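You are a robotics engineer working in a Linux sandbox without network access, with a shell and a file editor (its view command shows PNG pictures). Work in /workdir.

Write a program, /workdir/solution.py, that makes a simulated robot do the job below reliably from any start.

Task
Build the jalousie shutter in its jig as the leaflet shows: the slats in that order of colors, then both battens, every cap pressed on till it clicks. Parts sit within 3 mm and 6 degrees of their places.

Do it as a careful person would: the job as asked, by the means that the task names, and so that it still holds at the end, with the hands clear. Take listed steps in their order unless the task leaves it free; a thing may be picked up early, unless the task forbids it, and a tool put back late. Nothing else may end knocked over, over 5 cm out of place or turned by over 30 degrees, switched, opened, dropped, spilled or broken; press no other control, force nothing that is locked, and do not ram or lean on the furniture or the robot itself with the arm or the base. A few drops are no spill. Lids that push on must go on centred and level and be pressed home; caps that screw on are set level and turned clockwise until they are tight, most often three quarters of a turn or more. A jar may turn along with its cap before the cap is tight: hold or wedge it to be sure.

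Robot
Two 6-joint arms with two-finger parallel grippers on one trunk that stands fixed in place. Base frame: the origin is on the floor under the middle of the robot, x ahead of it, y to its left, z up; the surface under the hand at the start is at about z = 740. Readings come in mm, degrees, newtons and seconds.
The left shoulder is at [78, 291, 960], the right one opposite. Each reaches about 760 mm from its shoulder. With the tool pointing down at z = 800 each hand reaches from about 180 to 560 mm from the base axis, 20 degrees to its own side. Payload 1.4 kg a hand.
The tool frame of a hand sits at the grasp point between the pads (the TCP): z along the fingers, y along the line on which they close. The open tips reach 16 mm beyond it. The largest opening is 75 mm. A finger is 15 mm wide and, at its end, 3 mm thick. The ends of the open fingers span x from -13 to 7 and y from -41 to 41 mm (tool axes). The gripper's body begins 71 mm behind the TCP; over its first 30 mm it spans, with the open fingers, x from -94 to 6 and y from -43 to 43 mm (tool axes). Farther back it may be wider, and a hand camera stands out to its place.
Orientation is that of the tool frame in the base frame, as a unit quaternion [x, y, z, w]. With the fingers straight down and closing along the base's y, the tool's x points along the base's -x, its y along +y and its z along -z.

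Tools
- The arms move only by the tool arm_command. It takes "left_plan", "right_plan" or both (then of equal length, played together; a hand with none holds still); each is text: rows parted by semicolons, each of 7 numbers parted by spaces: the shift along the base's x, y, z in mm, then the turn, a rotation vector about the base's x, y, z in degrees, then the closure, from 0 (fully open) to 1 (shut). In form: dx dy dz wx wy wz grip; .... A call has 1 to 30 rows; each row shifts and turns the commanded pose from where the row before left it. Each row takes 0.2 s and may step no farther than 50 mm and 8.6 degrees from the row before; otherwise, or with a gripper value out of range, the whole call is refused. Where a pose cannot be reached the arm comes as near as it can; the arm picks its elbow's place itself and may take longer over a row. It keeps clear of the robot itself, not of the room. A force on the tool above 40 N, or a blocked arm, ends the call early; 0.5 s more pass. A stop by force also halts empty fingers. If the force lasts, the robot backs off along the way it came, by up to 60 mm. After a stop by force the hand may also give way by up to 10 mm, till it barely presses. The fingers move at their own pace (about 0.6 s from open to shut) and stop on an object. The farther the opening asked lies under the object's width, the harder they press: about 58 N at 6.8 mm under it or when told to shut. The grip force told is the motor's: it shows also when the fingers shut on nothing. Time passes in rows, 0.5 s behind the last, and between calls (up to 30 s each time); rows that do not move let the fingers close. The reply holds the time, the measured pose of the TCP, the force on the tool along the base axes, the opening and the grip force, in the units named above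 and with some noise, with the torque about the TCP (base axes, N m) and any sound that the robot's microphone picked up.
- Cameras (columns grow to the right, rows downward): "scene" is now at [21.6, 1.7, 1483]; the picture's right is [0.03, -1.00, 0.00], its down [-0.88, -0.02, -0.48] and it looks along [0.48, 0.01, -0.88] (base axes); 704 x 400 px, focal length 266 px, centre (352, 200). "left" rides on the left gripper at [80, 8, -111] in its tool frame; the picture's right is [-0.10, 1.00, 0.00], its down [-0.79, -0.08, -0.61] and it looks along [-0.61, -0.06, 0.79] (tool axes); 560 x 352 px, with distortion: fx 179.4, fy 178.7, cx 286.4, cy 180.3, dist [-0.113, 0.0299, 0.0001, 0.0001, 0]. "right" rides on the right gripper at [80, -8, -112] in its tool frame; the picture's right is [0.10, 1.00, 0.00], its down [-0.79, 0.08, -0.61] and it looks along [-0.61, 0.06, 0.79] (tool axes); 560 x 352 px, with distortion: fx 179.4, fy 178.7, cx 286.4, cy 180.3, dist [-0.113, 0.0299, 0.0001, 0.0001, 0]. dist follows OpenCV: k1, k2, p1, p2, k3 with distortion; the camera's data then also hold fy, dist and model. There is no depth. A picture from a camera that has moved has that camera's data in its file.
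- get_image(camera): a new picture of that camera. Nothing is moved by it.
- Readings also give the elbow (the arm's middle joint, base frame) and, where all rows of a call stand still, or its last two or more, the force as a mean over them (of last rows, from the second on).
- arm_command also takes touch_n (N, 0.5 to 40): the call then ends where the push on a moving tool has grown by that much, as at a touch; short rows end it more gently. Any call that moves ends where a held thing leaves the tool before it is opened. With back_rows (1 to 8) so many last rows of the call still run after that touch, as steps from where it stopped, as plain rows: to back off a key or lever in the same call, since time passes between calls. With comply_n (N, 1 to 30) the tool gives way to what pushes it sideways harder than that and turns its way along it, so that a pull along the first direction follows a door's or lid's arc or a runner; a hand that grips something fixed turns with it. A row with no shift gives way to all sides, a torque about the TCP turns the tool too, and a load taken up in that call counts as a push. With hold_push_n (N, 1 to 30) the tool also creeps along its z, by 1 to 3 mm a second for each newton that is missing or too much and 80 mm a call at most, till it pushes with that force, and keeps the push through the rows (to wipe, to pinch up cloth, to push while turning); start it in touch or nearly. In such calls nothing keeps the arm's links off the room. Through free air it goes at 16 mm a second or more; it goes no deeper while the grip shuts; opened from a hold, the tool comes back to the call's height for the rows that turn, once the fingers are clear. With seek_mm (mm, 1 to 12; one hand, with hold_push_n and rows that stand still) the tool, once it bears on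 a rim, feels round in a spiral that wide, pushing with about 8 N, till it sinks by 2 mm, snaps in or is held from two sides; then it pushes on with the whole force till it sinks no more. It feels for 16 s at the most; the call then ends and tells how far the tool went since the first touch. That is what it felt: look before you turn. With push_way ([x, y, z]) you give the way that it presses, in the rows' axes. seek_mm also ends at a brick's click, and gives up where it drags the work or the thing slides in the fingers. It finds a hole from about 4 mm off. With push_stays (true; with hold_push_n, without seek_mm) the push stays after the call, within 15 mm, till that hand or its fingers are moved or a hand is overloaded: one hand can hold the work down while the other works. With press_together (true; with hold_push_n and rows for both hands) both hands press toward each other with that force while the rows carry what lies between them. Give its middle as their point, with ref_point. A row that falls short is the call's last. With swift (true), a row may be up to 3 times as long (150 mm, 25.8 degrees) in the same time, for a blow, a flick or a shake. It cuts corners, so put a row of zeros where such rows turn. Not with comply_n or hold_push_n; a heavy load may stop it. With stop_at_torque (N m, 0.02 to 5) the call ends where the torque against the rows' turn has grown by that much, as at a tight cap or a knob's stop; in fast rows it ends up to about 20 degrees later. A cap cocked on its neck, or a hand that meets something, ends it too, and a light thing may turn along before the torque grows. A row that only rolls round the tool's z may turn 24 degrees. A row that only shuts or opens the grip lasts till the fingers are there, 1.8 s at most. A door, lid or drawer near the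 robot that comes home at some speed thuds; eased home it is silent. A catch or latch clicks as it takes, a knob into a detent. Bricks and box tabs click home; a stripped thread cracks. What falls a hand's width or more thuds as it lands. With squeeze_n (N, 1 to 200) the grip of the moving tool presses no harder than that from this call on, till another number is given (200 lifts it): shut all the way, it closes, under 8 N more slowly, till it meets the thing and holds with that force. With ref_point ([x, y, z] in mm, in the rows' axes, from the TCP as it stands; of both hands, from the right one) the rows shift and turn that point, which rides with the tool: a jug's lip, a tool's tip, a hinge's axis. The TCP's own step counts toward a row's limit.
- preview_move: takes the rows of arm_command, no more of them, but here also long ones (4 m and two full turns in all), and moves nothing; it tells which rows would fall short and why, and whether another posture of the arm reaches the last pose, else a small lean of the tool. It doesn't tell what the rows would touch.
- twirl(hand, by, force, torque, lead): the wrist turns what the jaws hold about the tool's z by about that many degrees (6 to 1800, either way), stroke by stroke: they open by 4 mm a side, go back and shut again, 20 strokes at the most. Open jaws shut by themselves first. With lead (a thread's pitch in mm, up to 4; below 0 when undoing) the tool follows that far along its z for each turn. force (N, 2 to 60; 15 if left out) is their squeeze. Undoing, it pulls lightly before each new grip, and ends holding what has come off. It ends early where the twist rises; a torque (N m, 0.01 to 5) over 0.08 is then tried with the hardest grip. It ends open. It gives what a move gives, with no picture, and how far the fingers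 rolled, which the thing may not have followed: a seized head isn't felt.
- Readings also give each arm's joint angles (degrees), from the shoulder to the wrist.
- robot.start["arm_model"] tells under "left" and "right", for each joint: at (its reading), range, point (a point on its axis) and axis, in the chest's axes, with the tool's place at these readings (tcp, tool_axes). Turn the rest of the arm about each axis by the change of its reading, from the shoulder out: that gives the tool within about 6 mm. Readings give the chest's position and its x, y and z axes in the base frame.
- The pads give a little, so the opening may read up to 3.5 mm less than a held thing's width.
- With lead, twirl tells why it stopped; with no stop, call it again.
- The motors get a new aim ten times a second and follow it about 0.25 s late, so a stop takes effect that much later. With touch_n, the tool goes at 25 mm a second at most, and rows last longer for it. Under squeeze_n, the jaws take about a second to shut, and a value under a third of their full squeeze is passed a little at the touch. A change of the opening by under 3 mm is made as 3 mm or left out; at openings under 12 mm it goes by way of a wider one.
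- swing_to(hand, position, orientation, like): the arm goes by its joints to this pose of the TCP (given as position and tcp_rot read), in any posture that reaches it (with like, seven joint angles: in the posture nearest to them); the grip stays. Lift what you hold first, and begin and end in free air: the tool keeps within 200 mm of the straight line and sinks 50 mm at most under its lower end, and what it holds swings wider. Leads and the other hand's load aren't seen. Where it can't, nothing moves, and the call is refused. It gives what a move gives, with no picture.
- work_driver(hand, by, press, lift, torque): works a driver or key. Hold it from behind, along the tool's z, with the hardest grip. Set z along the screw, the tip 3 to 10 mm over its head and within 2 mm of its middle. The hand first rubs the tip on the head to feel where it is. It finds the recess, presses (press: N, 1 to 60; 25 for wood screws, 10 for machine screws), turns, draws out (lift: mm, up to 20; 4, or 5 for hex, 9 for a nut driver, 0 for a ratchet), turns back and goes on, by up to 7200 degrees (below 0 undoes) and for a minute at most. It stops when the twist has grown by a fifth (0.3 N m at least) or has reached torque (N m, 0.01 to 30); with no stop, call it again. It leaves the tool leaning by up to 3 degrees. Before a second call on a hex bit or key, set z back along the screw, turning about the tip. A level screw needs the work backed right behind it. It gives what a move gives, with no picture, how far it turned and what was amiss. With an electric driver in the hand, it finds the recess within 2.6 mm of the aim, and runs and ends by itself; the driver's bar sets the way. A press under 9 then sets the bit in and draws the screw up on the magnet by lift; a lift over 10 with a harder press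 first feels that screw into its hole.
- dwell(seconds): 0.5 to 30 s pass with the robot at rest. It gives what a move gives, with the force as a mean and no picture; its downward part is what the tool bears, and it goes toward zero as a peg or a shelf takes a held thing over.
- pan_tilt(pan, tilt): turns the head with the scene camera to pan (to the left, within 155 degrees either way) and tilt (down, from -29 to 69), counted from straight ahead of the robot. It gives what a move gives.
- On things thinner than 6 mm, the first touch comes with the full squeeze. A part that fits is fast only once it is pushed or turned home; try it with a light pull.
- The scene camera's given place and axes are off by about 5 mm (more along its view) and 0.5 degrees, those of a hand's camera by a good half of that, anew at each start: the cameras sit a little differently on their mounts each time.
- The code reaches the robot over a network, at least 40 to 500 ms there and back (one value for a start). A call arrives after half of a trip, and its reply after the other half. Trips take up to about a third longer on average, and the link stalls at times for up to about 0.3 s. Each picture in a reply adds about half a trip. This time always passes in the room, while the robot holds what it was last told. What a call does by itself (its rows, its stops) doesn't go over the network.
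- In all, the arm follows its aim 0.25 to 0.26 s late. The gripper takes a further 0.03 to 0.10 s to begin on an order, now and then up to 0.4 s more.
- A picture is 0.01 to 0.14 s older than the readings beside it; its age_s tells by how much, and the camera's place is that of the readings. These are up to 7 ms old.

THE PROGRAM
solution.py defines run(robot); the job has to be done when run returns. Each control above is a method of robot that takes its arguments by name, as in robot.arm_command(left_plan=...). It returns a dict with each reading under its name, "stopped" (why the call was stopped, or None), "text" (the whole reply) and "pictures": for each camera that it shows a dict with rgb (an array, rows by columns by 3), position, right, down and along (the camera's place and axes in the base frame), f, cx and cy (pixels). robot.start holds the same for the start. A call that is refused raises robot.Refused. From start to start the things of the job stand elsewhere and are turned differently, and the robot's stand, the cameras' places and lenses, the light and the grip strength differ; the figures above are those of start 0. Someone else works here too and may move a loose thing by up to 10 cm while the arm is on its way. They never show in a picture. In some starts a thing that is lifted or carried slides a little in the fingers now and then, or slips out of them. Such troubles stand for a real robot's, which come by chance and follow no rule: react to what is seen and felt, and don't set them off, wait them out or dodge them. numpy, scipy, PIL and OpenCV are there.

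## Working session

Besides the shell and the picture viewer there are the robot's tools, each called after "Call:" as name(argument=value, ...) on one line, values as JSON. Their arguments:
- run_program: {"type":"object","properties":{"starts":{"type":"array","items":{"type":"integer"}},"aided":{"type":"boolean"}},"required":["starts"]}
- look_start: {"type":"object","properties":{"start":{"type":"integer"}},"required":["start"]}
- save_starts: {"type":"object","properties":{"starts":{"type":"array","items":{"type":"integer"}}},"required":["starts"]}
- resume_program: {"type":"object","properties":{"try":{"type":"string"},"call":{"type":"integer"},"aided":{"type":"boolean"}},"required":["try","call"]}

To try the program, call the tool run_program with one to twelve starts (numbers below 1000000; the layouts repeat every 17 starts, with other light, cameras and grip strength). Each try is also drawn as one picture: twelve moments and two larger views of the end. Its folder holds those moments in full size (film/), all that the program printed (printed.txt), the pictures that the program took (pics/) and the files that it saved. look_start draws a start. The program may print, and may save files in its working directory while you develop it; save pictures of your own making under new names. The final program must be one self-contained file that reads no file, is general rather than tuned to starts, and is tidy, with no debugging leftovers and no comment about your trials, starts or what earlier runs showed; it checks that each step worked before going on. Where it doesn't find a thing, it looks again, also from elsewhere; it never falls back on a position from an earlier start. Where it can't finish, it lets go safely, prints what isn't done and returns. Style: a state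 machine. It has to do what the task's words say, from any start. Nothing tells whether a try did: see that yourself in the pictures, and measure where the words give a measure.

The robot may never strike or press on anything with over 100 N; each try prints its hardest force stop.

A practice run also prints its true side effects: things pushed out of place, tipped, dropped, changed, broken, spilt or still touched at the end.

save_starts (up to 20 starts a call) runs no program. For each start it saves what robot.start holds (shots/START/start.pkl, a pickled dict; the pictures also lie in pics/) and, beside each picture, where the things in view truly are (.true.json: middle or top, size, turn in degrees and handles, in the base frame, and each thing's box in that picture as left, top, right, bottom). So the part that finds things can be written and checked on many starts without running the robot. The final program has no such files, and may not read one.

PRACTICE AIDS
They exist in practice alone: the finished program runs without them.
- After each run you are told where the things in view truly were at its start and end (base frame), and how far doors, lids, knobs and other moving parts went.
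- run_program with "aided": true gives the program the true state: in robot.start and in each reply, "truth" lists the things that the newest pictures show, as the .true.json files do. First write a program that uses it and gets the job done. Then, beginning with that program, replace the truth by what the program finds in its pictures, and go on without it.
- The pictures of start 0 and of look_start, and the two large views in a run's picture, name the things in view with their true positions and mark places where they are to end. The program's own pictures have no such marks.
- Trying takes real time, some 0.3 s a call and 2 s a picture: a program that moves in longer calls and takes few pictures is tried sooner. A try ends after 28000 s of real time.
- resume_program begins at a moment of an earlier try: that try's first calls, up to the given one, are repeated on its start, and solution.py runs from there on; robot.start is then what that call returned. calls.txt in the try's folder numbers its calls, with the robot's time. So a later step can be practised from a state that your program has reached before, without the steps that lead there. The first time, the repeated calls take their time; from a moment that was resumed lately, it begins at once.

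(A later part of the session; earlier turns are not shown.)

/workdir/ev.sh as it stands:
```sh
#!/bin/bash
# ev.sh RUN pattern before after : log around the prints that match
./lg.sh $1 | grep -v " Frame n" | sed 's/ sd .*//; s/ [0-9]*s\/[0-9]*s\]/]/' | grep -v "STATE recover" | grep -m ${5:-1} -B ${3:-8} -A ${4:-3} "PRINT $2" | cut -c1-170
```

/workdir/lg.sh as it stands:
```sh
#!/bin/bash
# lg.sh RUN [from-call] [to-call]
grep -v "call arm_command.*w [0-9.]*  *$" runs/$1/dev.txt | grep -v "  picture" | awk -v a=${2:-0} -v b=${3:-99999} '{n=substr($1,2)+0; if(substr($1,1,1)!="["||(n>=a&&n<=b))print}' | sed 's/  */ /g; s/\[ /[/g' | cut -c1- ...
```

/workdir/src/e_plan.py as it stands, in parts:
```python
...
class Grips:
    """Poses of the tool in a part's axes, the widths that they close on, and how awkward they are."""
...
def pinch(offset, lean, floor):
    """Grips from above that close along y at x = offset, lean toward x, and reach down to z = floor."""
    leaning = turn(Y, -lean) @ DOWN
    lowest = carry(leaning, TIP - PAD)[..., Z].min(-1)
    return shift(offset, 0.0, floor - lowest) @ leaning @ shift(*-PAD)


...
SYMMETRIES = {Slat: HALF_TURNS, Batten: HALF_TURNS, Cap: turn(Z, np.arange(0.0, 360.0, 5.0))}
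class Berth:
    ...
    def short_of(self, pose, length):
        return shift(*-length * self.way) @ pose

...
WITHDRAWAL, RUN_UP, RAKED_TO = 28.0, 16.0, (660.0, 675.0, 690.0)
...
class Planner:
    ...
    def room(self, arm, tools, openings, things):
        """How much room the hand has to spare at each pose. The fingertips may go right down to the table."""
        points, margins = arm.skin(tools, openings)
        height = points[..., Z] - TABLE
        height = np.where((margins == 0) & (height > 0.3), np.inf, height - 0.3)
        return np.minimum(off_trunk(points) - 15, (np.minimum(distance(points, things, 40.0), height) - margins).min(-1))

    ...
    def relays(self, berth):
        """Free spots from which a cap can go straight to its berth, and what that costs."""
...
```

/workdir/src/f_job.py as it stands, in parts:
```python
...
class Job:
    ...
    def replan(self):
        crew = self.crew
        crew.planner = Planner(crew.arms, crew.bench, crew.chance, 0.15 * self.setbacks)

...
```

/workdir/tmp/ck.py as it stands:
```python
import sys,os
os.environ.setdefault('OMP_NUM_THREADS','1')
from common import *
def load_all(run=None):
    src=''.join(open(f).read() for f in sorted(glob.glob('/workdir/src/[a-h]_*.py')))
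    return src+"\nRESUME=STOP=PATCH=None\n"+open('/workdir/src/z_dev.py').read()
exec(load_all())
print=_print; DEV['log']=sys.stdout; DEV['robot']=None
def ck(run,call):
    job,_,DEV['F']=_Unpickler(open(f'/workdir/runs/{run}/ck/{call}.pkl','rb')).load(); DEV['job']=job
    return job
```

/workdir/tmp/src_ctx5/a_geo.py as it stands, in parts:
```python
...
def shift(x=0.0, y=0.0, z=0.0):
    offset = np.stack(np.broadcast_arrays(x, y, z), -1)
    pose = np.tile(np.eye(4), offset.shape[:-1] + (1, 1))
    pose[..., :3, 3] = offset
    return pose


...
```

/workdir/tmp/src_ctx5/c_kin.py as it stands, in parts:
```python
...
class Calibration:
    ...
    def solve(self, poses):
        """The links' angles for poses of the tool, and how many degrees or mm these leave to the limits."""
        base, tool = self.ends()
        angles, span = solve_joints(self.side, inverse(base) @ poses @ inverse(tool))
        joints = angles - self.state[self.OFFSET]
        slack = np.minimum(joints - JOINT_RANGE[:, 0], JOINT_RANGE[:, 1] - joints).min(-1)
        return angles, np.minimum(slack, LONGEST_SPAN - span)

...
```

View /workdir/tmp/z.png

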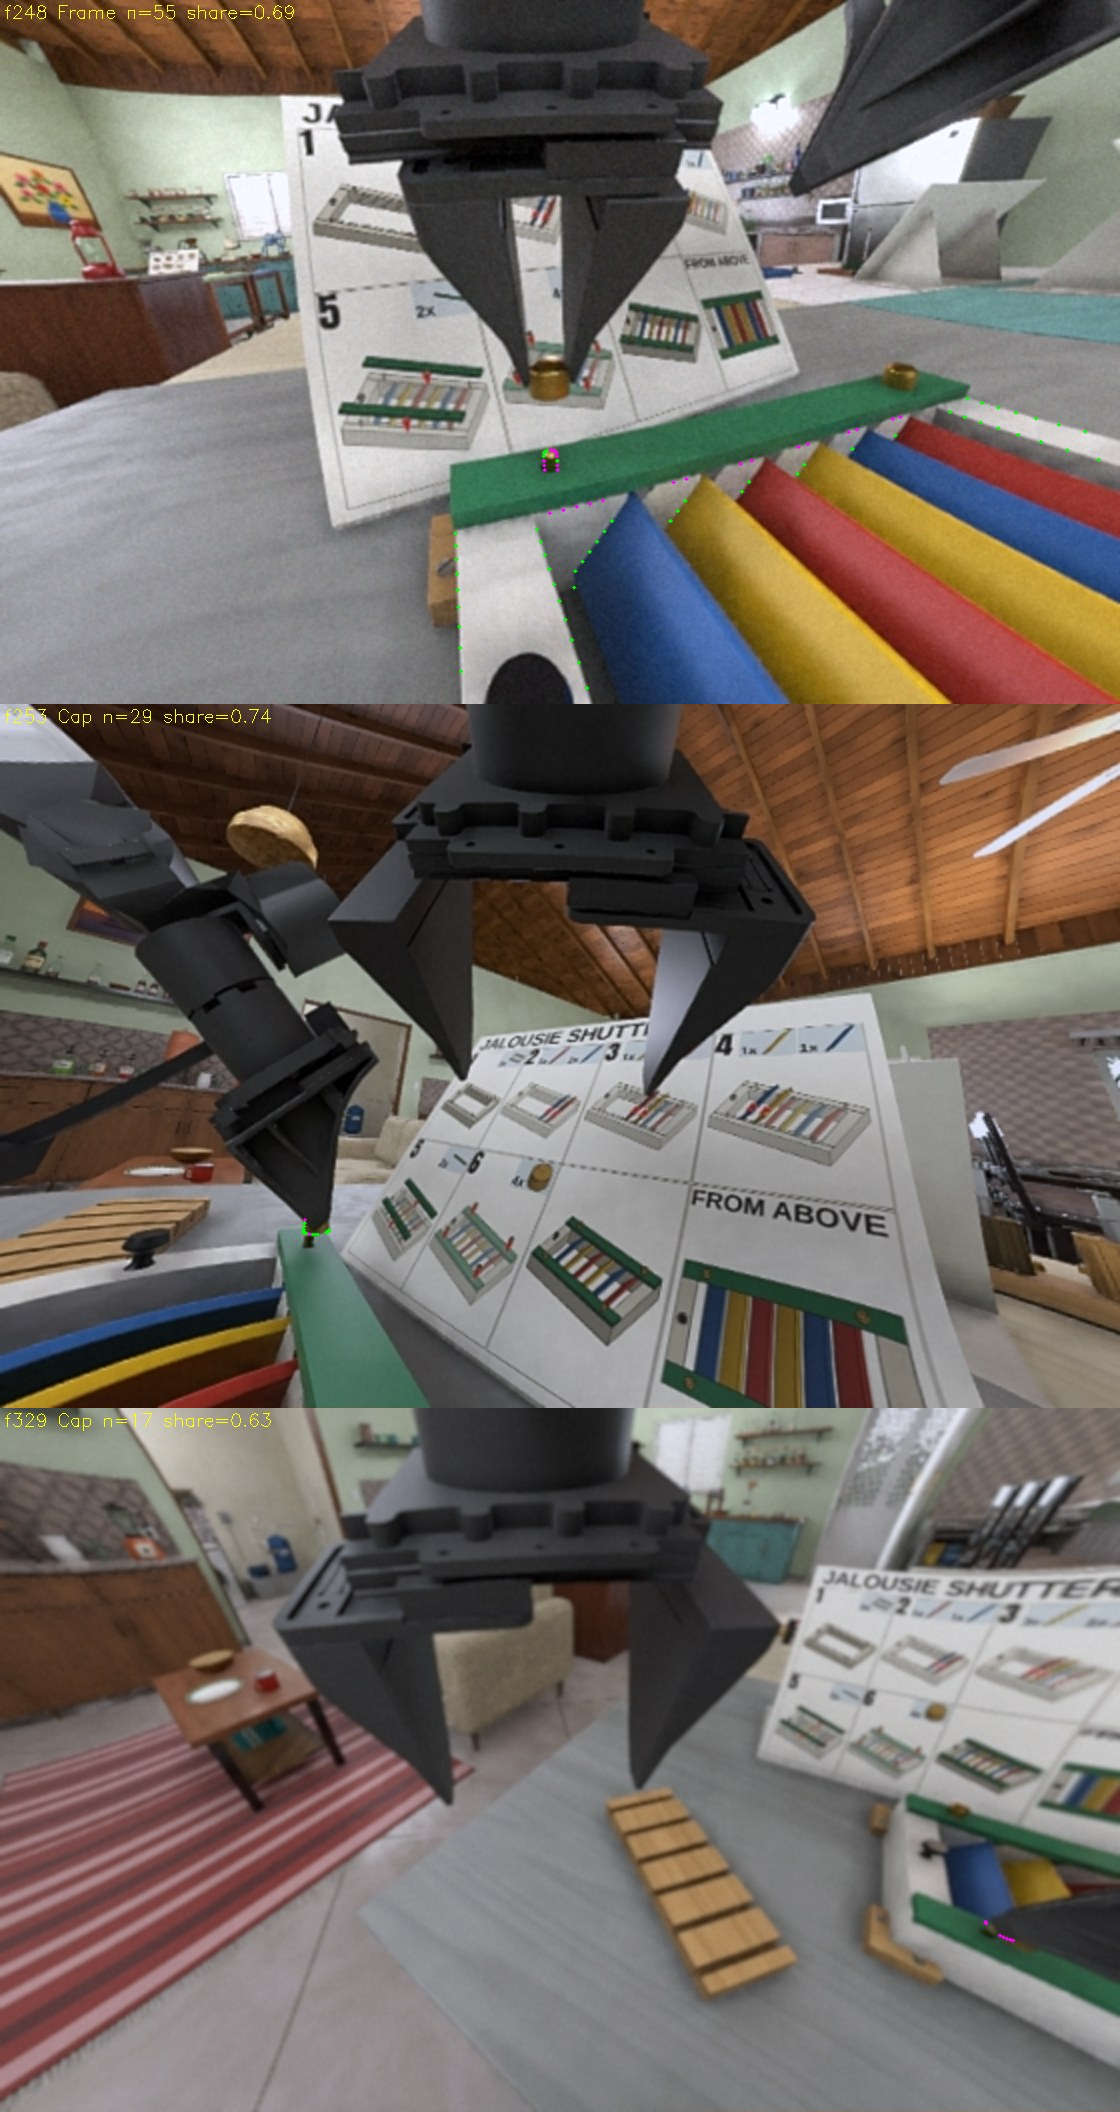

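```bash
cd /workdir && echo == 9 caps; ./lg.sh 016_start9 600 720 | grep -v " Frame n\|Cap n=\|recover" | sed 's/ sd .*//; s/ [0-9]*s\/[0-9]*s\]/]/' | cut -c1-150 | head -90
```

```text
== 9 caps
[601] f290 Batten n=139 share=0.74 [(94, 98), (45, 90)] moved [0.17 -1.13 0.31 0.03 0.23 0.01]
[601] locate True [-83.4 -0.2 70.6] truth err [-0.4 -1.2 0.6] in berth axes [-0.16 0.86 19.05 0.26 -0.03 0.09]
[602] call arm_command right 7 F [2.7, 0.4, 1.8] w 29.8 ['stops so far: 1, the hardest at 42 N']
[602] settled right [0.12 -0.22 -0.07 0.09 0.03 -0.11] q [19. 59. 57. 41. 48. -67.]
[602] STATE insert the near batten right
[603] call arm_command right 10 F [-11.6, -4.1, 0.7] w 29.8 ['stops so far: 1, the hardest at 42 N']
[603] line end right [0.68 -0.13 0.18 0.2 0.05 -0.01]
[605] f292 Batten n=123 share=0.66 [(74, 96), (47, 90)] moved [-0.05 0.59 -0.08 -0.02 -0.61 -0.07]
[605] locate True [-82. 0.8 59.7] truth err [0. -0.2 0.7] in berth axes [0.76 -0.52 8.17 -0.59 -0.25 -0.08]
[606] call arm_command right 5 F [-11.0, -1.9, 1.7] w 29.8 ['stops so far: 1, the hardest at 42 N']
[606] line end right [0.85 0.39 3.18 0.09 0.04 0.2 ]
[607] call arm_command right 4 F [-6.5, -1.3, 0.0] w 38.8 ['stops so far: 1, the hardest at 42 N']
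[608] call arm_command right 7 F [6.5, 2.3, -3.3] w 38.8 ['stops so far: 1, the hardest at 42 N']
[608] line end right [1.68 1.01 3.67 0.41 -0.76 0.07]
[608] STATE check the near batten right
[610] f294 Batten n=156 share=0.75 [(93, 104), (62, 105)] moved [0.73 0.35 0.85 0.07 0.82 0.18]
[610] f295 Batten n=156 share=0.75 [(91, 104), (65, 105)] moved [0.78 0.35 -1.7 0.06 0.62 0.15]
[610] f296 Batten n=156 share=0.75 [(92, 104), (64, 105)] moved [0.61 0.13 -5.89 0.11 0.95 0.24]
[610] f297 Batten n=156 share=0.75 [(92, 104), (64, 105)] moved [0.58 0.09 -10.97 0.11 0.95 0.25]
[610] verdict survey
[610] STATE survey the near batten right
[611] call arm_command left 26 F [3.5, 2.1, 0.0] w 74.7 ['stops so far: 1, the hardest at 42 N']
[612] call arm_command right 28 F [4.0, -3.2, 2.0] w 38.8 ['stops so far: 1, the hardest at 42 N']
[613] stock br[-19, -190, 7] br[-72, -458, 7] br[-153, -251, 7] br[110, -359, 7]
[613] STATE choose cap 1 right
[613] chose right [620. -206. 747.] pad [0. 0. 2.] z [0.79 0. -0.61] cost [3.81]
[613] STATE pick cap 1 right
[614] call arm_command right 22 F [-8.7, -0.8, 2.7] w 74.7 ['stops so far: 1, the hardest at 42 N']
[615] locate True [-18.1 -190.3 6.7] truth err [0.9 -0.3 -0.3]
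[615] locate False [-153. -250.8 7. ] truth err [-134. -60.8 0. ]
[615] locate True [113. -360.5 6.7] truth err [2. -1.5 -0.3]
[616] call arm_command right 7 F [-8.1, -0.3, 2.5] w 30.1 ['stops so far: 1, the hardest at 42 N']
[617] call arm_command right 8 F [-8.9, -0.2, 3.2] w 30.1 ['stops so far: 1, the hardest at 42 N']
[617] settled right [2.4 0.79 3.34 0.11 -0.45 0.48] q [5. 50. 94. -15. 68. -24.]
[618] locate True [-16. -188.3 6. ] truth err [3. 1.7 -1. ]
[619] call arm_command right 8 F [-7.9, -2.0, 3.4] w 30.1 ['stops so far: 1, the hardest at 42 N']
[619] settled right [0.77 0.56 1.99 0. -0.26 -0.08] q [5. 53. 94. -18. 68. -24.]
[620] call arm_command right 4 F [-0.8, 0.9, 3.1] w 13.6 ['stops so far: 1, the hardest at 42 N']
[621] call arm_command right 10 F [4.2, 0.4, -4.9] w 13.6 ['stops so far: 1, the hardest at 42 N']
[621] line end right [1.03 0.44 0.96 0.07 -0.22 0.37]
[621] STATE carry cap 1 right
[621] STATE present cap 1 right
[622] call arm_command right 13 F [-15.5, -4.8, 0.0] w 13.6 ['stops so far: 1, the hardest at 42 N']
[623] call arm_command left 30 F [-11.4, 7.5, 2.4] w 74.7 ['stops so far: 1, the hardest at 42 N']
[624] call arm_command left 1 F [-10.8, 7.0, 1.5] w 74.7 ['stops so far: 1, the hardest at 42 N']
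[626] locate True [74.7 -110.7 94.3] truth err [-1.3 -0.7 0.3] in berth axes [-7.76 -0.73 31.28 0.56 -0.68 0.05]
[626] STATE align cap 1 right
[627] call arm_command right 9 F [9.5, 1.7, 0.4] w 13.6 ['stops so far: 1, the hardest at 42 N']
[628] call arm_command right 7 F [5.5, 0.5, 1.7] w 13.3 ['stops so far: 1, the hardest at 42 N']
[629] call arm_command right 7 F [1.4, -0.1, 1.7] w 13.3 ['stops so far: 1, the hardest at 42 N']
[630] call arm_command right 7 F [1.6, 0.7, 1.9] w 13.6 ['stops so far: 1, the hardest at 42 N']
[631] call arm_command right 7 F [10.0, 1.8, 0.3] w 13.6 ['stops so far: 1, the hardest at 42 N']
[631] settled right [0.26 -0.06 -2.55 -0.07 -0.28 -0.04] q [16. 72. 40. 14. 93. -3.]
[633] locate True [82.1 -110.3 69.9] truth err [-0.9 -0.3 -0.1] in berth axes [-0.37 -0.27 6.94 0.21 1.06 0.35]
[634] call arm_command right 8 F [0.6, 0.2, 1.3] w 13.6 ['stops so far: 1, the hardest at 42 N']
[635] call arm_command right 7 F [-5.8, -1.9, 1.3] w 13.6 ['stops so far: 1, the hardest at 42 N']
[636] call arm_command right 7 F [-0.4, -0.9, 1.8] w 13.3 ['stops so far: 1, the hardest at 42 N']
[637] call arm_command right 7 F [3.5, 0.4, 1.8] w 13.3 ['stops so far: 1, the hardest at 42 N']
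[638] call arm_command right 7 F [-11.6, -4.2, 0.9] w 13.3 ['stops so far: 1, the hardest at 42 N']
[638] settled right [-0.98 0.08 0.15 -0.03 0.2 -0.06] q [16. 70. 42. 12. 94. -3.]
[638] STATE press cap 1 right
[639] call arm_command right 14 F [-2.6, -0.6, 3.6] w 13.3 ['stops so far: 1, the hardest at 42 N']
[639] line end right [0.28 -0.48 1.82 -0.16 -0.09 -0.24]
[640] call arm_command right 3 F [-12.3, -3.8, 10.3] w 13.3 ['stops so far: 1, the hardest at 42 N']
[641] call arm_command right 3 F [-0.1, -0.7, 14.9] w 13.3 ['heard: snap', 'stops so far: 1, the hardest at 42 N']
[642] call arm_command right 4 F [-17.7, -5.6, 0.4] w 13.3 ['stops so far: 1, the hardest at 42 N']
[643] call arm_command right 4 F [-9.0, -2.7, 1.4] w 23.2 ['stops so far: 1, the hardest at 42 N']
[644] call arm_command right 7 F [14.1, 4.2, -2.1] w 23.2 ['stops so far: 1, the hardest at 42 N']
[644] line end right [1.31 0.44 1.13 -0.06 -0.27 0.12]
[644] STATE survey cap 1 right
[645] call arm_command left 30 F [4.4, 2.6, 0.7] w 74.7 ['stops so far: 1, the hardest at 42 N']
[646] call arm_command left 1 F [3.4, 2.3, 1.0] w 74.7 ['stops so far: 1, the hardest at 42 N']
[647] call arm_command right 27 F [1.8, 0.0, 1.0] w 23.2 ['stops so far: 1, the hardest at 42 N']
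[648] stock br[-71, -457, 7] br[-153, -250, 7] br[112, -357, 7]
[648] STATE choose cap 2 right
[648] PRINT choose: no grip brings a part to cap 2
[648] STATE search cap 2 right
[649] call pan_tilt right 1 {'pan': -25.0, 'tilt': 60.0} F [1.8, -0.1, -0.5] w 23.2 ['stops so far: 1, the hardest at 42 N']
[651] call pan_tilt right 1 {'pan': 25.0, 'tilt': 60.0} F [2.5, -0.2, 0.5] w 23.2 ['stops so far: 1, the hardest at 42 N']
[653] call arm_command left 25 F [-12.9, 5.9, -3.0] w 74.7 ['stops so far: 1, the hardest at 42 N']
[655] call arm_command left 30 F [11.4, -1.7, -0.6] w 74.7 ['stops so far: 1, the hardest at 42 N']
[656] call arm_command left 1 F [10.5, -0.7, -0.2] w 74.7 ['stops so far: 1, the hardest at 42 N']
[658] call arm_command left 15 F [12.1, -4.5, 0.8] w 74.7 ['stops so far: 1, the hardest at 42 N']
[660] call arm_command left 30 F [12.6, 3.3, 2.5] w 74.7 ['stops so far: 1, the hardest at 42 N']
[661] call arm_command left 2 F [12.2, 3.1, 1.4] w 74.7 ['stops so far: 1, the hardest at 42 N']
[663] call arm_command left 30 F [3.2, -3.4, -0.7] w 74.7 ['stops so far: 1, the hardest at 42 N']
[664] call arm_command left 2 F [2.5, -1.7, -0.4] w 74.7 ['stops so far: 1, the hardest at 42 N']
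[666] call arm_command left 23 F [0.2, -0.9, 0.7] w 74.7 ['stops so far: 1, the hardest at 42 N']
[668] call arm_command left 15 F [5.5, 3.7, 3.3] w 74.7 ['stops so far: 1, the hardest at 42 N']
[669] call arm_command right 26 F [-11.1, -5.2, -1.2] w 75.0 ['stops so far: 1, the hardest at 42 N']
```

```bash
cd /workdir && echo == 7 rake; ./lg.sh 016_start7 | grep -v " Frame n\|Cap n=\|recover" | sed 's/ sd .*//; s/ [0-9]*s\/[0-9]*s\]/]/' | awk '/STATE choose the far/{f=1} f' | grep "STATE rake\|PRINT\|chose\|stock\|settled right" | head -24 | cut -c1-150; echo == 3 rake; ./lg.sh 016_start3 | grep -v " Frame n\|Cap n=\|recover" | sed 's/ sd .*//; s/ [0-9]*s\/[0-9]*s\]/]/' | awk '/STATE rake/{f=1} /STATE hand_over/{f=0} f' | cut -c1-150; echo == 6; ./lg.sh 016_start6 | sed 's/ [0-9]*s\/[0-9]*s\]/]/' | grep "stock\|chose" | awk '!s[substr($0,6)]++' | sed -n '12,30p' | cut -c1-170
```

```text
== 7 rake
[304] chose right [598. -316. 744.] pad [-100. 0. 2.] z [0.74 0. -0.67] cost [3.26]
[309] settled right [-0.59 0.48 -0.5 0.09 -0.05 -0.05] q [1. 28. 139. -36. 96. -2.]
[311] settled right [0.04 -0.02 -0.05 0.05 0.11 -0.02] q [1. 34. 136. -38. 96. -2.]
[313] STATE rake the far batten right
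[313] PRINT rake: the right arm cannot reach its pose
[313] stock gr[-152, -379, 4] br[-136, -496, 7] br[-35, -182, 7] br[77, -346, 7] br[203, -253, 6]
[313] STATE rake the far batten right
[313] PRINT rake: the right arm cannot reach its pose
[313] stock gr[-152, -379, 4] br[-136, -496, 7] br[-35, -182, 7] br[77, -346, 7] br[203, -253, 6]
[313] STATE rake the far batten right
[313] PRINT rake: the right arm cannot reach its pose
[313] stock gr[-152, -379, 4] br[-136, -496, 7] br[-35, -182, 7] br[77, -346, 7] br[203, -253, 6]
[313] STATE rake the far batten right
[313] PRINT rake: the right arm cannot reach its pose
[313] stock gr[-152, -379, 4] br[-136, -496, 7] br[-35, -182, 7] br[77, -346, 7] br[203, -253, 6]
[348] stock gr[-157, -379, 5] br[-137, -495, 7] br[-35, -182, 7] br[77, -346, 7] br[198, -256, 7]
[348] chose right [452. -449. 744.] pad [-40. 0. 2.] z [0.74 0. -0.67] cost [4.14]
[350] PRINT pick: the part cannot be gripped as planned
[352] stock gr[-157, -379, 5] br[-137, -495, 7] br[77, -346, 7] br[-34, -182, 7] br[198, -256, 7]
[352] chose right [452. -449. 744.] pad [-40. 0. 2.] z [0.74 0. -0.67] cost [4.24]
[356] settled right [-0.2 -0.14 0.23 -0.23 -0.06 -0.16] q [-28. 21. 153. -42. 77. -20.]
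[358] settled right [-0.43 0.29 0.13 -0.07 -0.23 -0.14] q [-27. 28. 150. -47. 77. -19.]
[360] STATE rake the near batten right
[362] PRINT rake: the part is not seen in the hand
== 3 rake
[255] STATE rake the far batten right
[257] f118 Batten n=96 share=0.95 [(96, 101)] moved [7.62 5.99 -0.39 -0.11 0.16 -0.11]
[257] locate True [104.7 -497.2 49.5] truth err [0.7 -0.2 0.5]
[258] settled right [1.47 -0.64 -0.13 -0.03 -0.43 0.14] q [-17. 69. 53. 27. 55. -41.]
[260] line end right [-0.07 -0.76 -0.17 -0.32 0.37 -0.28]
[261] line end right [0.04 -2.01 -0.48 -0.48 0.53 -0.28]
[262] line end right [0.92 -2.37 1.5 -0.59 0.09 -0.17]
[264] stock gr[32, -205, 5] br[171, -307, 7] br[-49, -388, 7] br[114, -305, 7] br[-267, -255, 7]
[264] STATE carry the far batten right
[264] STATE rake the far batten right
[266] f121 Batten n=79 share=0.81 [(79, 98)] moved [0.26 -0.42 0.76 -0.26 -1.02 -0.44]
[266] locate True [55. -240.3 92.3] truth err [1. 0.7 -0.7]
[267] settled right [0.47 -0.11 -0.62 -0.36 -0.25 -0.19] q [23. 67. 39. 51. 106. 34.]
[269] line end right [-1.23 0.44 1.16 -0.01 0.43 0.05]
[270] line end right [-1.19 0.72 1.2 0.01 0.52 0.11]
[271] line end right [-1.36 1.37 2.07 -0.02 0.29 0.18]
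[273] stock gr[33, -205, 5] br[-49, -388, 7] br[134, -459, 7] br[-267, -255, 7] br[114, -307, 7]
[273] STATE carry the far batten right
== 6
[274] stock bl[-65, 370, 31] gr[62, -234, 4] gr[-10, -295, 5] br[-129, -368, 7] br[-25, -368, 7] br[174, -102, 7] br[-145, -81, 7] br[-28, 430, 7]
[274] chose left [486. 357. 771.] pad [12. 0. 14.] z [0.77 0. -0.64] cost [3.11]
[302] stock gr[62, -234, 4] gr[-10, -295, 5] br[-25, -367, 7] br[-129, -368, 7] br[175, -103, 7] br[-145, -81, 7]
[302] chose right [611. -247. 744.] pad [-100. 0. 2.] z [0.74 0. -0.67] cost [3.]
[318] stock gr[-10, -295, 5] br[-26, -367, 7] br[-129, -368, 7] br[-145, -81, 7] br[147, -83, 7]
[389] stock gr[-10, -295, 5] br[-25, -368, 7] br[-129, -368, 7] br[-145, -81, 7] br[150, -83, 7]
[389] chose right [539. -308. 744.] pad [0. 0. 2.] z [0.41 0. -0.91] cost [1.86]
[422] stock br[-26, -367, 7] br[-130, -368, 7] br[-146, -81, 7] br[150, -83, 7]
[422] chose right [523. -380. 747.] pad [0. 0. 2.] z [0.57 0. -0.82] cost [2.28]
[447] stock br[-130, -367, 7] br[-143, -80, 7] br[150, -84, 7]
[447] chose left [406. -92. 747.] pad [0. 0. 2.] z [0.64 0. -0.77] cost [2.27]
[474] stock br[-129, -368, 7] br[150, -83, 7]
[474] chose right [420. -381. 747.] pad [0. 0. 2.] z [0.34 0. -0.94] cost [1.62]
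[505] stock br[150, -83, 7]
[536] stock br[150, -83, 7] br[-65, 163, 7]
[538] stock br[150, -82, 7]
[571] stock br[160, -83, 7]
[606] stock br[149, -82, 7]
[639] stock 
```

```bash
cd /workdir/tmp && cat > t33.py <<'E'
exec(open('ck.py').read())
job=ck('016_start9',648); job.replan(); P=job.crew.planner; b=job.berth; print(b.name,b.home[:3,3])
things=P.bench.things()
for arm in job.crew.arms[:1]:
    print(arm.calibration.state[:2])
    for lean in (45,50,52.5,55,57.5,60,65,70,75,80):
      for floor in (3.5,):
        g=Grips(pinch(0.0,np.array([lean]),floor-7),16.,0.)
        tools=(b.home@SYMMETRIES[Cap]@g.poses[0])
        st=np.stack([b.short_of(tools,l) for l in (0,13,33)]+[tools@shift(z=-WITHDRAWAL)])
        sl=arm.calibration.solve(st)[1].min(0); room=P.room(arm,st,23.,things).min(0)
        k=sl.argmax(); ok=room>0; k2=np.where(ok,sl,-99).argmax()
        tt=shift(400,0,747)@SYMMETRIES[Cap][:1]@g.poses[0]
        print(lean,'best slack %.1f room %.1f | with room: slack %.1f room %.1f head %d'%(sl[k],room[k],sl[k2],room[k2],(k2-k)*5),'| table room %.1f'%P.room(arm,tt,30.,[])[0])
print([(s.home[:3,3].round(),c) for s,c in P.relays(b)])
E
python3 t33.py
```

```text
cap 2 [725.11  93.26 803.  ]
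[[-15.8    6.31   4.87   0.06  -0.26  -0.06]
 [  0.84  -0.02   0.01  -3.57   1.7   -0.48]]
45 best slack -39.5 room 3.5 | with room: slack -39.5 room 3.5 head 0 | table room 17.3
50 best slack -19.9 room 3.5 | with room: slack -19.9 room 3.5 head 0 | table room 15.2
52.5 best slack -10.5 room 3.5 | with room: slack -10.5 room 3.5 head 0 | table room 8.7
55 best slack -1.5 room 1.7 | with room: slack -1.5 room 1.7 head 0 | table room 1.4
57.5 best slack 7.0 room -2.4 | with room: slack 6.9 room 3.5 head -5 | table room -6.0
60 best slack 15.2 room -2.6 | with room: slack 15.0 room 3.5 head -5 | table room -13.3
65 best slack 30.0 room -8.6 | with room: slack 29.8 room 3.3 head -5 | table room -27.9
70 best slack 41.8 room -9.5 | with room: slack 41.6 room 2.0 head -5 | table room -42.3
75 best slack 46.9 room -10.6 | with room: slack 41.5 room -16.6 head -345 | table room -56.4
80 best slack 45.2 room -14.0 | with room: slack 43.7 room -16.0 head -335 | table room -70.0
[]
```

```bash
cd /workdir && sed -i 's/grep -v " Frame n"/grep -v " Frame n\\|stops so far"/' ev.sh; echo == 2; ./ev.sh 016_start2 "hand_over: the grip missed" 42 8 | grep -v "STATE carry" | cut -c1-140; echo == 9;  ./ev.sh 016_start9 "insert: stopped" 14 22 | cut -c1-150
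```

```text
== 2
[277] settled left [-0.03 -0.02 0.03 -0.06 -0.09 0.12] q [17. 32. 103. -43. 49. 83.]
[278] f136 Batten n=34 share=0.34 [(34, 99)] moved [-0.27 0.31 0.5 1.46 -0.41 0.1 ]
[278] locate False [22.5 -104.4 309.4] truth err [0.5 -1.4 0.4]
[278] f137 Batten n=33 share=0.33 [(33, 101)] moved [-0.24 1.07 0.37 -0.3 0.18 0.32]
[278] locate False [22.5 -104.4 309.4] truth err [0.5 -1.4 0.4]
[278] f138 Batten n=35 share=0.30 [(19, 116)] moved [29.73 23.92 -6.81 8.58 -10.04 -1.73]
[278] locate False [22.5 -104.4 309.4] truth err [0.5 -1.4 0.4]
[278] PRINT hand_over: the part is not seen in the hand
[279] line end left [0.16 -0.94 -0.82 0.09 0.3 -0.35]
[279] STATE hand_over the far batten right
[283] settled left [1.13 -0.37 -0.31 -0.04 -0.12 0.28] q [3. 0. 131. -43. 49. 72.]
[284] f139 Batten n=56 share=0.50 [(56, 113)] moved [-0.12 1.68 1.51 -0.44 -0.11 0.49]
[284] locate False [-24.6 6.4 376.6] truth err [0.4 -1.6 -0.4]
[284] f140 Batten n=58 share=0.51 [(58, 113)] moved [-0.07 1.58 1.6 -0.77 -0.06 0.41]
[284] locate False [-24.6 6.4 376.6] truth err [0.4 -1.6 -0.4]
[284] f141 Batten n=57 share=0.50 [(57, 113)] moved [-0.08 1.57 1.58 -0.87 -0.04 0.38]
[284] locate False [-24.6 6.4 376.6] truth err [0.4 -1.6 -0.4]
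[284] PRINT hand_over: the part is not seen in the hand
[284] STATE hand_over the far batten right
[288] settled left [-0.17 -0.05 0.91 -0. 0.1 0.04] q [21. 29. 108. -43. 51. 76.]
[289] f143 Batten n=40 share=0.39 [(40, 102)] moved [-0.52 -1.08 0.14 -1.49 0.95 -0.4 ]
[289] locate False [3.3 -160.5 290.6] truth err [0.3 -0.5 -0.4]
[289] f144 Batten n=39 share=0.38 [(39, 104)] moved [0.06 0.04 0.62 -0.64 0.43 0.18]
[289] locate False [3.3 -160.5 290.6] truth err [0.3 -0.5 -0.4]
[289] f145 Batten n=38 share=0.36 [(38, 106)] moved [0. 0.39 0.66 -1.59 0.75 0.2 ]
[289] locate False [3.3 -160.5 290.6] truth err [0.3 -0.5 -0.4]
[289] PRINT hand_over: the part is not seen in the hand
[289] STATE hand_over the far batten right
[293] settled left [0.43 0.03 -0.24 0.04 0.18 -0.21] q [20. 27. 127. -60. 51. 83.]
[294] f147 Batten n=68 share=0.63 [(68, 108)] moved [0.42 -1.56 -1.33 0.05 0.27 -0.37]
[294] locate True [-27.6 -143.4 246.4] truth err [0.4 -3.4 -0.6]
[295] settled left [0.12 0.27 1.11 -0.14 -0.37 0.22] q [23. 31. 121. -58. 54. 83.]
[296] f149 Batten n=45 share=0.42 [(45, 108)] moved [-0.32 0.98 -0.23 -0.27 0.26 0.16]
[296] locate False [-27.6 -143.4 246.4] truth err [1.4 -3.4 -0.6]
[296] f150 Batten n=59 share=0.55 [(52, 108)] moved [-3.4 20.25 -1.05 0.61 3.85 -7.89]
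[296] locate False [-27.6 -143.4 246.4] truth err [1.4 -3.4 -0.6]
[296] f151 Batten n=66 share=0.61 [(66, 108)] moved [10.38 13.56 -1.71 -6.65 6.86 -6.61]
[296] locate True [-17.4 -129.7 244.6] truth err [11.6 10.3 -2.4]
[297] settled left [-0.17 0.42 0.68 0.06 0.06 -0.09] q [21. 41. 109. -60. 44. 95.]
[299] PRINT hand_over: the grip missed the part and shut to 0 mm
[300] line end left [-0.88 0.24 -1.55 -0.13 0.33 -0.36]
[300] STATE hand_over the far batten right
[304] settled left [0.89 -0.22 -0.48 0.11 0.07 -0.11] q [7. 22. 125. -54. 36. 84.]
[305] f153 Batten n=76 share=0.79 [(76, 96)] moved [-2.46 -13.36 0.15 -1.71 -4.49 7.92]
[305] locate True [-31. -64.2 286.6] truth err [7. -2.2 0.6]
[306] settled left [-0.92 0.09 0.51 -0.01 -0.3 -0.24] q [15. 25. 128. -65. 53. 84.]
[307] f155 Batten n=27 share=0.27 [(27, 101)] moved [-0.07 -0.98 0.9 -0.03 -0.25 -1.07]
== 9
[284] locate False [0.4 10. 88.2] truth err [-13.6 8. -11.8] in berth axes [0.4 -0.17 76.12 -0.03 -0.15 0.07]
[284] f131 Slat n=57 share=0.79 [(49, 59), (8, 13)] moved [13.67 -9.44 12.06 2.43 12.1 7.38]
[284] locate True [14.2 0.7 100.2] truth err [0.2 -1.3 0.2] in berth axes [14.17 -0.86 91.34 2.29 14.01 -0.84]
[284] STATE align slat 5 right
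[285] settled right [-0.3 0.62 -0.02 0.21 0.16 -0.17] q [30. 51. 91. -22. 96. 40.]
[287] f133 Slat n=57 share=0.80 [(49, 59), (7, 12)] moved [-0.01 -0.47 0.64 -0.48 0.66 0.05]
[287] locate True [-0.3 22.4 71.3] truth err [-0.3 -1.6 0.3] in berth axes [-0.32 0.33 55.23 -0.25 0.58 -0.61]
[292] settled right [-0.9 0.27 -0.23 0.05 0.02 0.19] q [30. 51. 92. -24. 95. 39.]
[292] STATE insert slat 5 right
[293] line end right [-0.04 -0.07 1.12 0.29 -0.19 0.02]
[294] line end right [1.47 -0.99 1.74 0.4 -0.19 -0.57]
[296] f135 Slat n=49 share=0.91 [(49, 51), (0, 3)] moved [1.37 0.36 0.1 0.21 -0.59 0.32]
[296] locate True [2.4 32. 56.9] truth err [0.4 -2. -0.1] in berth axes [2.41 -0.13 37.88 0.71 -0.73 0.16]
[297] call arm_command right 13 F [-5.2, -2.9, 7.0] w 6.2 stopped in row 6 (right hand): the force on the tool passed its limit at 42 N (the readings 
[297] PRINT insert: stopped in row 6 (right hand): the force on the tool passed its limit at 42 N (the readings are from after the stop); the commande
[298] line end right [-0.92 -0.8 -2.09 0.11 0.29 -0.05]
[298] STATE carry slat 5 right
[298] STATE hand_over slat 5 right
[304] settled left [-0.5 2.31 0.58 -0.09 0.09 0.65] q [23. 37. 108. -64. 39. -46.]
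[305] f136 Slat n=48 share=0.81 [(48, 59)] moved [0.2 -6.51 0.36 -4.14 -1.72 -3.98]
[305] locate True [-96.1 -90.6 297.8] truth err [2.9 -7.6 -0.2]
[306] settled left [-0.65 1.43 0.68 0.04 0.04 0.28] q [25. 46. 97. -69. 38. -41.]
[307] f137 Slat n=50 share=0.85 [(49, 59)] moved [-0.67 -0.01 0.82 -0.35 0.09 0.82]
[307] locate True [-96.7 -90.6 298.6] truth err [2.3 -7.6 0.6]
[309] settled left [-0.33 -0.42 0.08 -0.12 -0.07 0.11] q [28. 48. 92. -65. 41. -42.]
[312] line end right [0.15 -0.43 -0.1 -0.05 -0.37 -0.02]
[313] STATE carry slat 5 left
[313] STATE hand_over slat 5 left
[316] settled right [-0.21 0.68 -1.63 -0.12 0.16 0.06] q [0. 31. 63. 67. 35. 57.]
[317] f139 Slat n=40 share=0.59 [(40, 68)] moved [-0.44 0.35 -0.36 4.34 1.52 -0.06]
[317] locate True [-128.1 -60.6 301.9] truth err [2.9 -7.6 -0.1]
[318] settled right [0.11 -0.07 0.67 -0.12 -0.16 -0.15] q [3. 30. 71. 53. 32. 65.]
[319] f141 Slat n=36 share=0.61 [(35, 59)] moved [-1.56 -0.47 0.69 -0.42 0.1 0.52]
[319] locate True [-129.7 -61.1 302.6] truth err [1.3 -8.1 0.6]
[322] settled right [-0.57 -0.03 0.06 -0.28 -0.2 0.07] q [5. 31. 73. 49. 33. 68.]
[325] line end left [0.23 1.4 2.34 0.2 -0.14 0.29]
[327] STATE carry slat 5 right
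```

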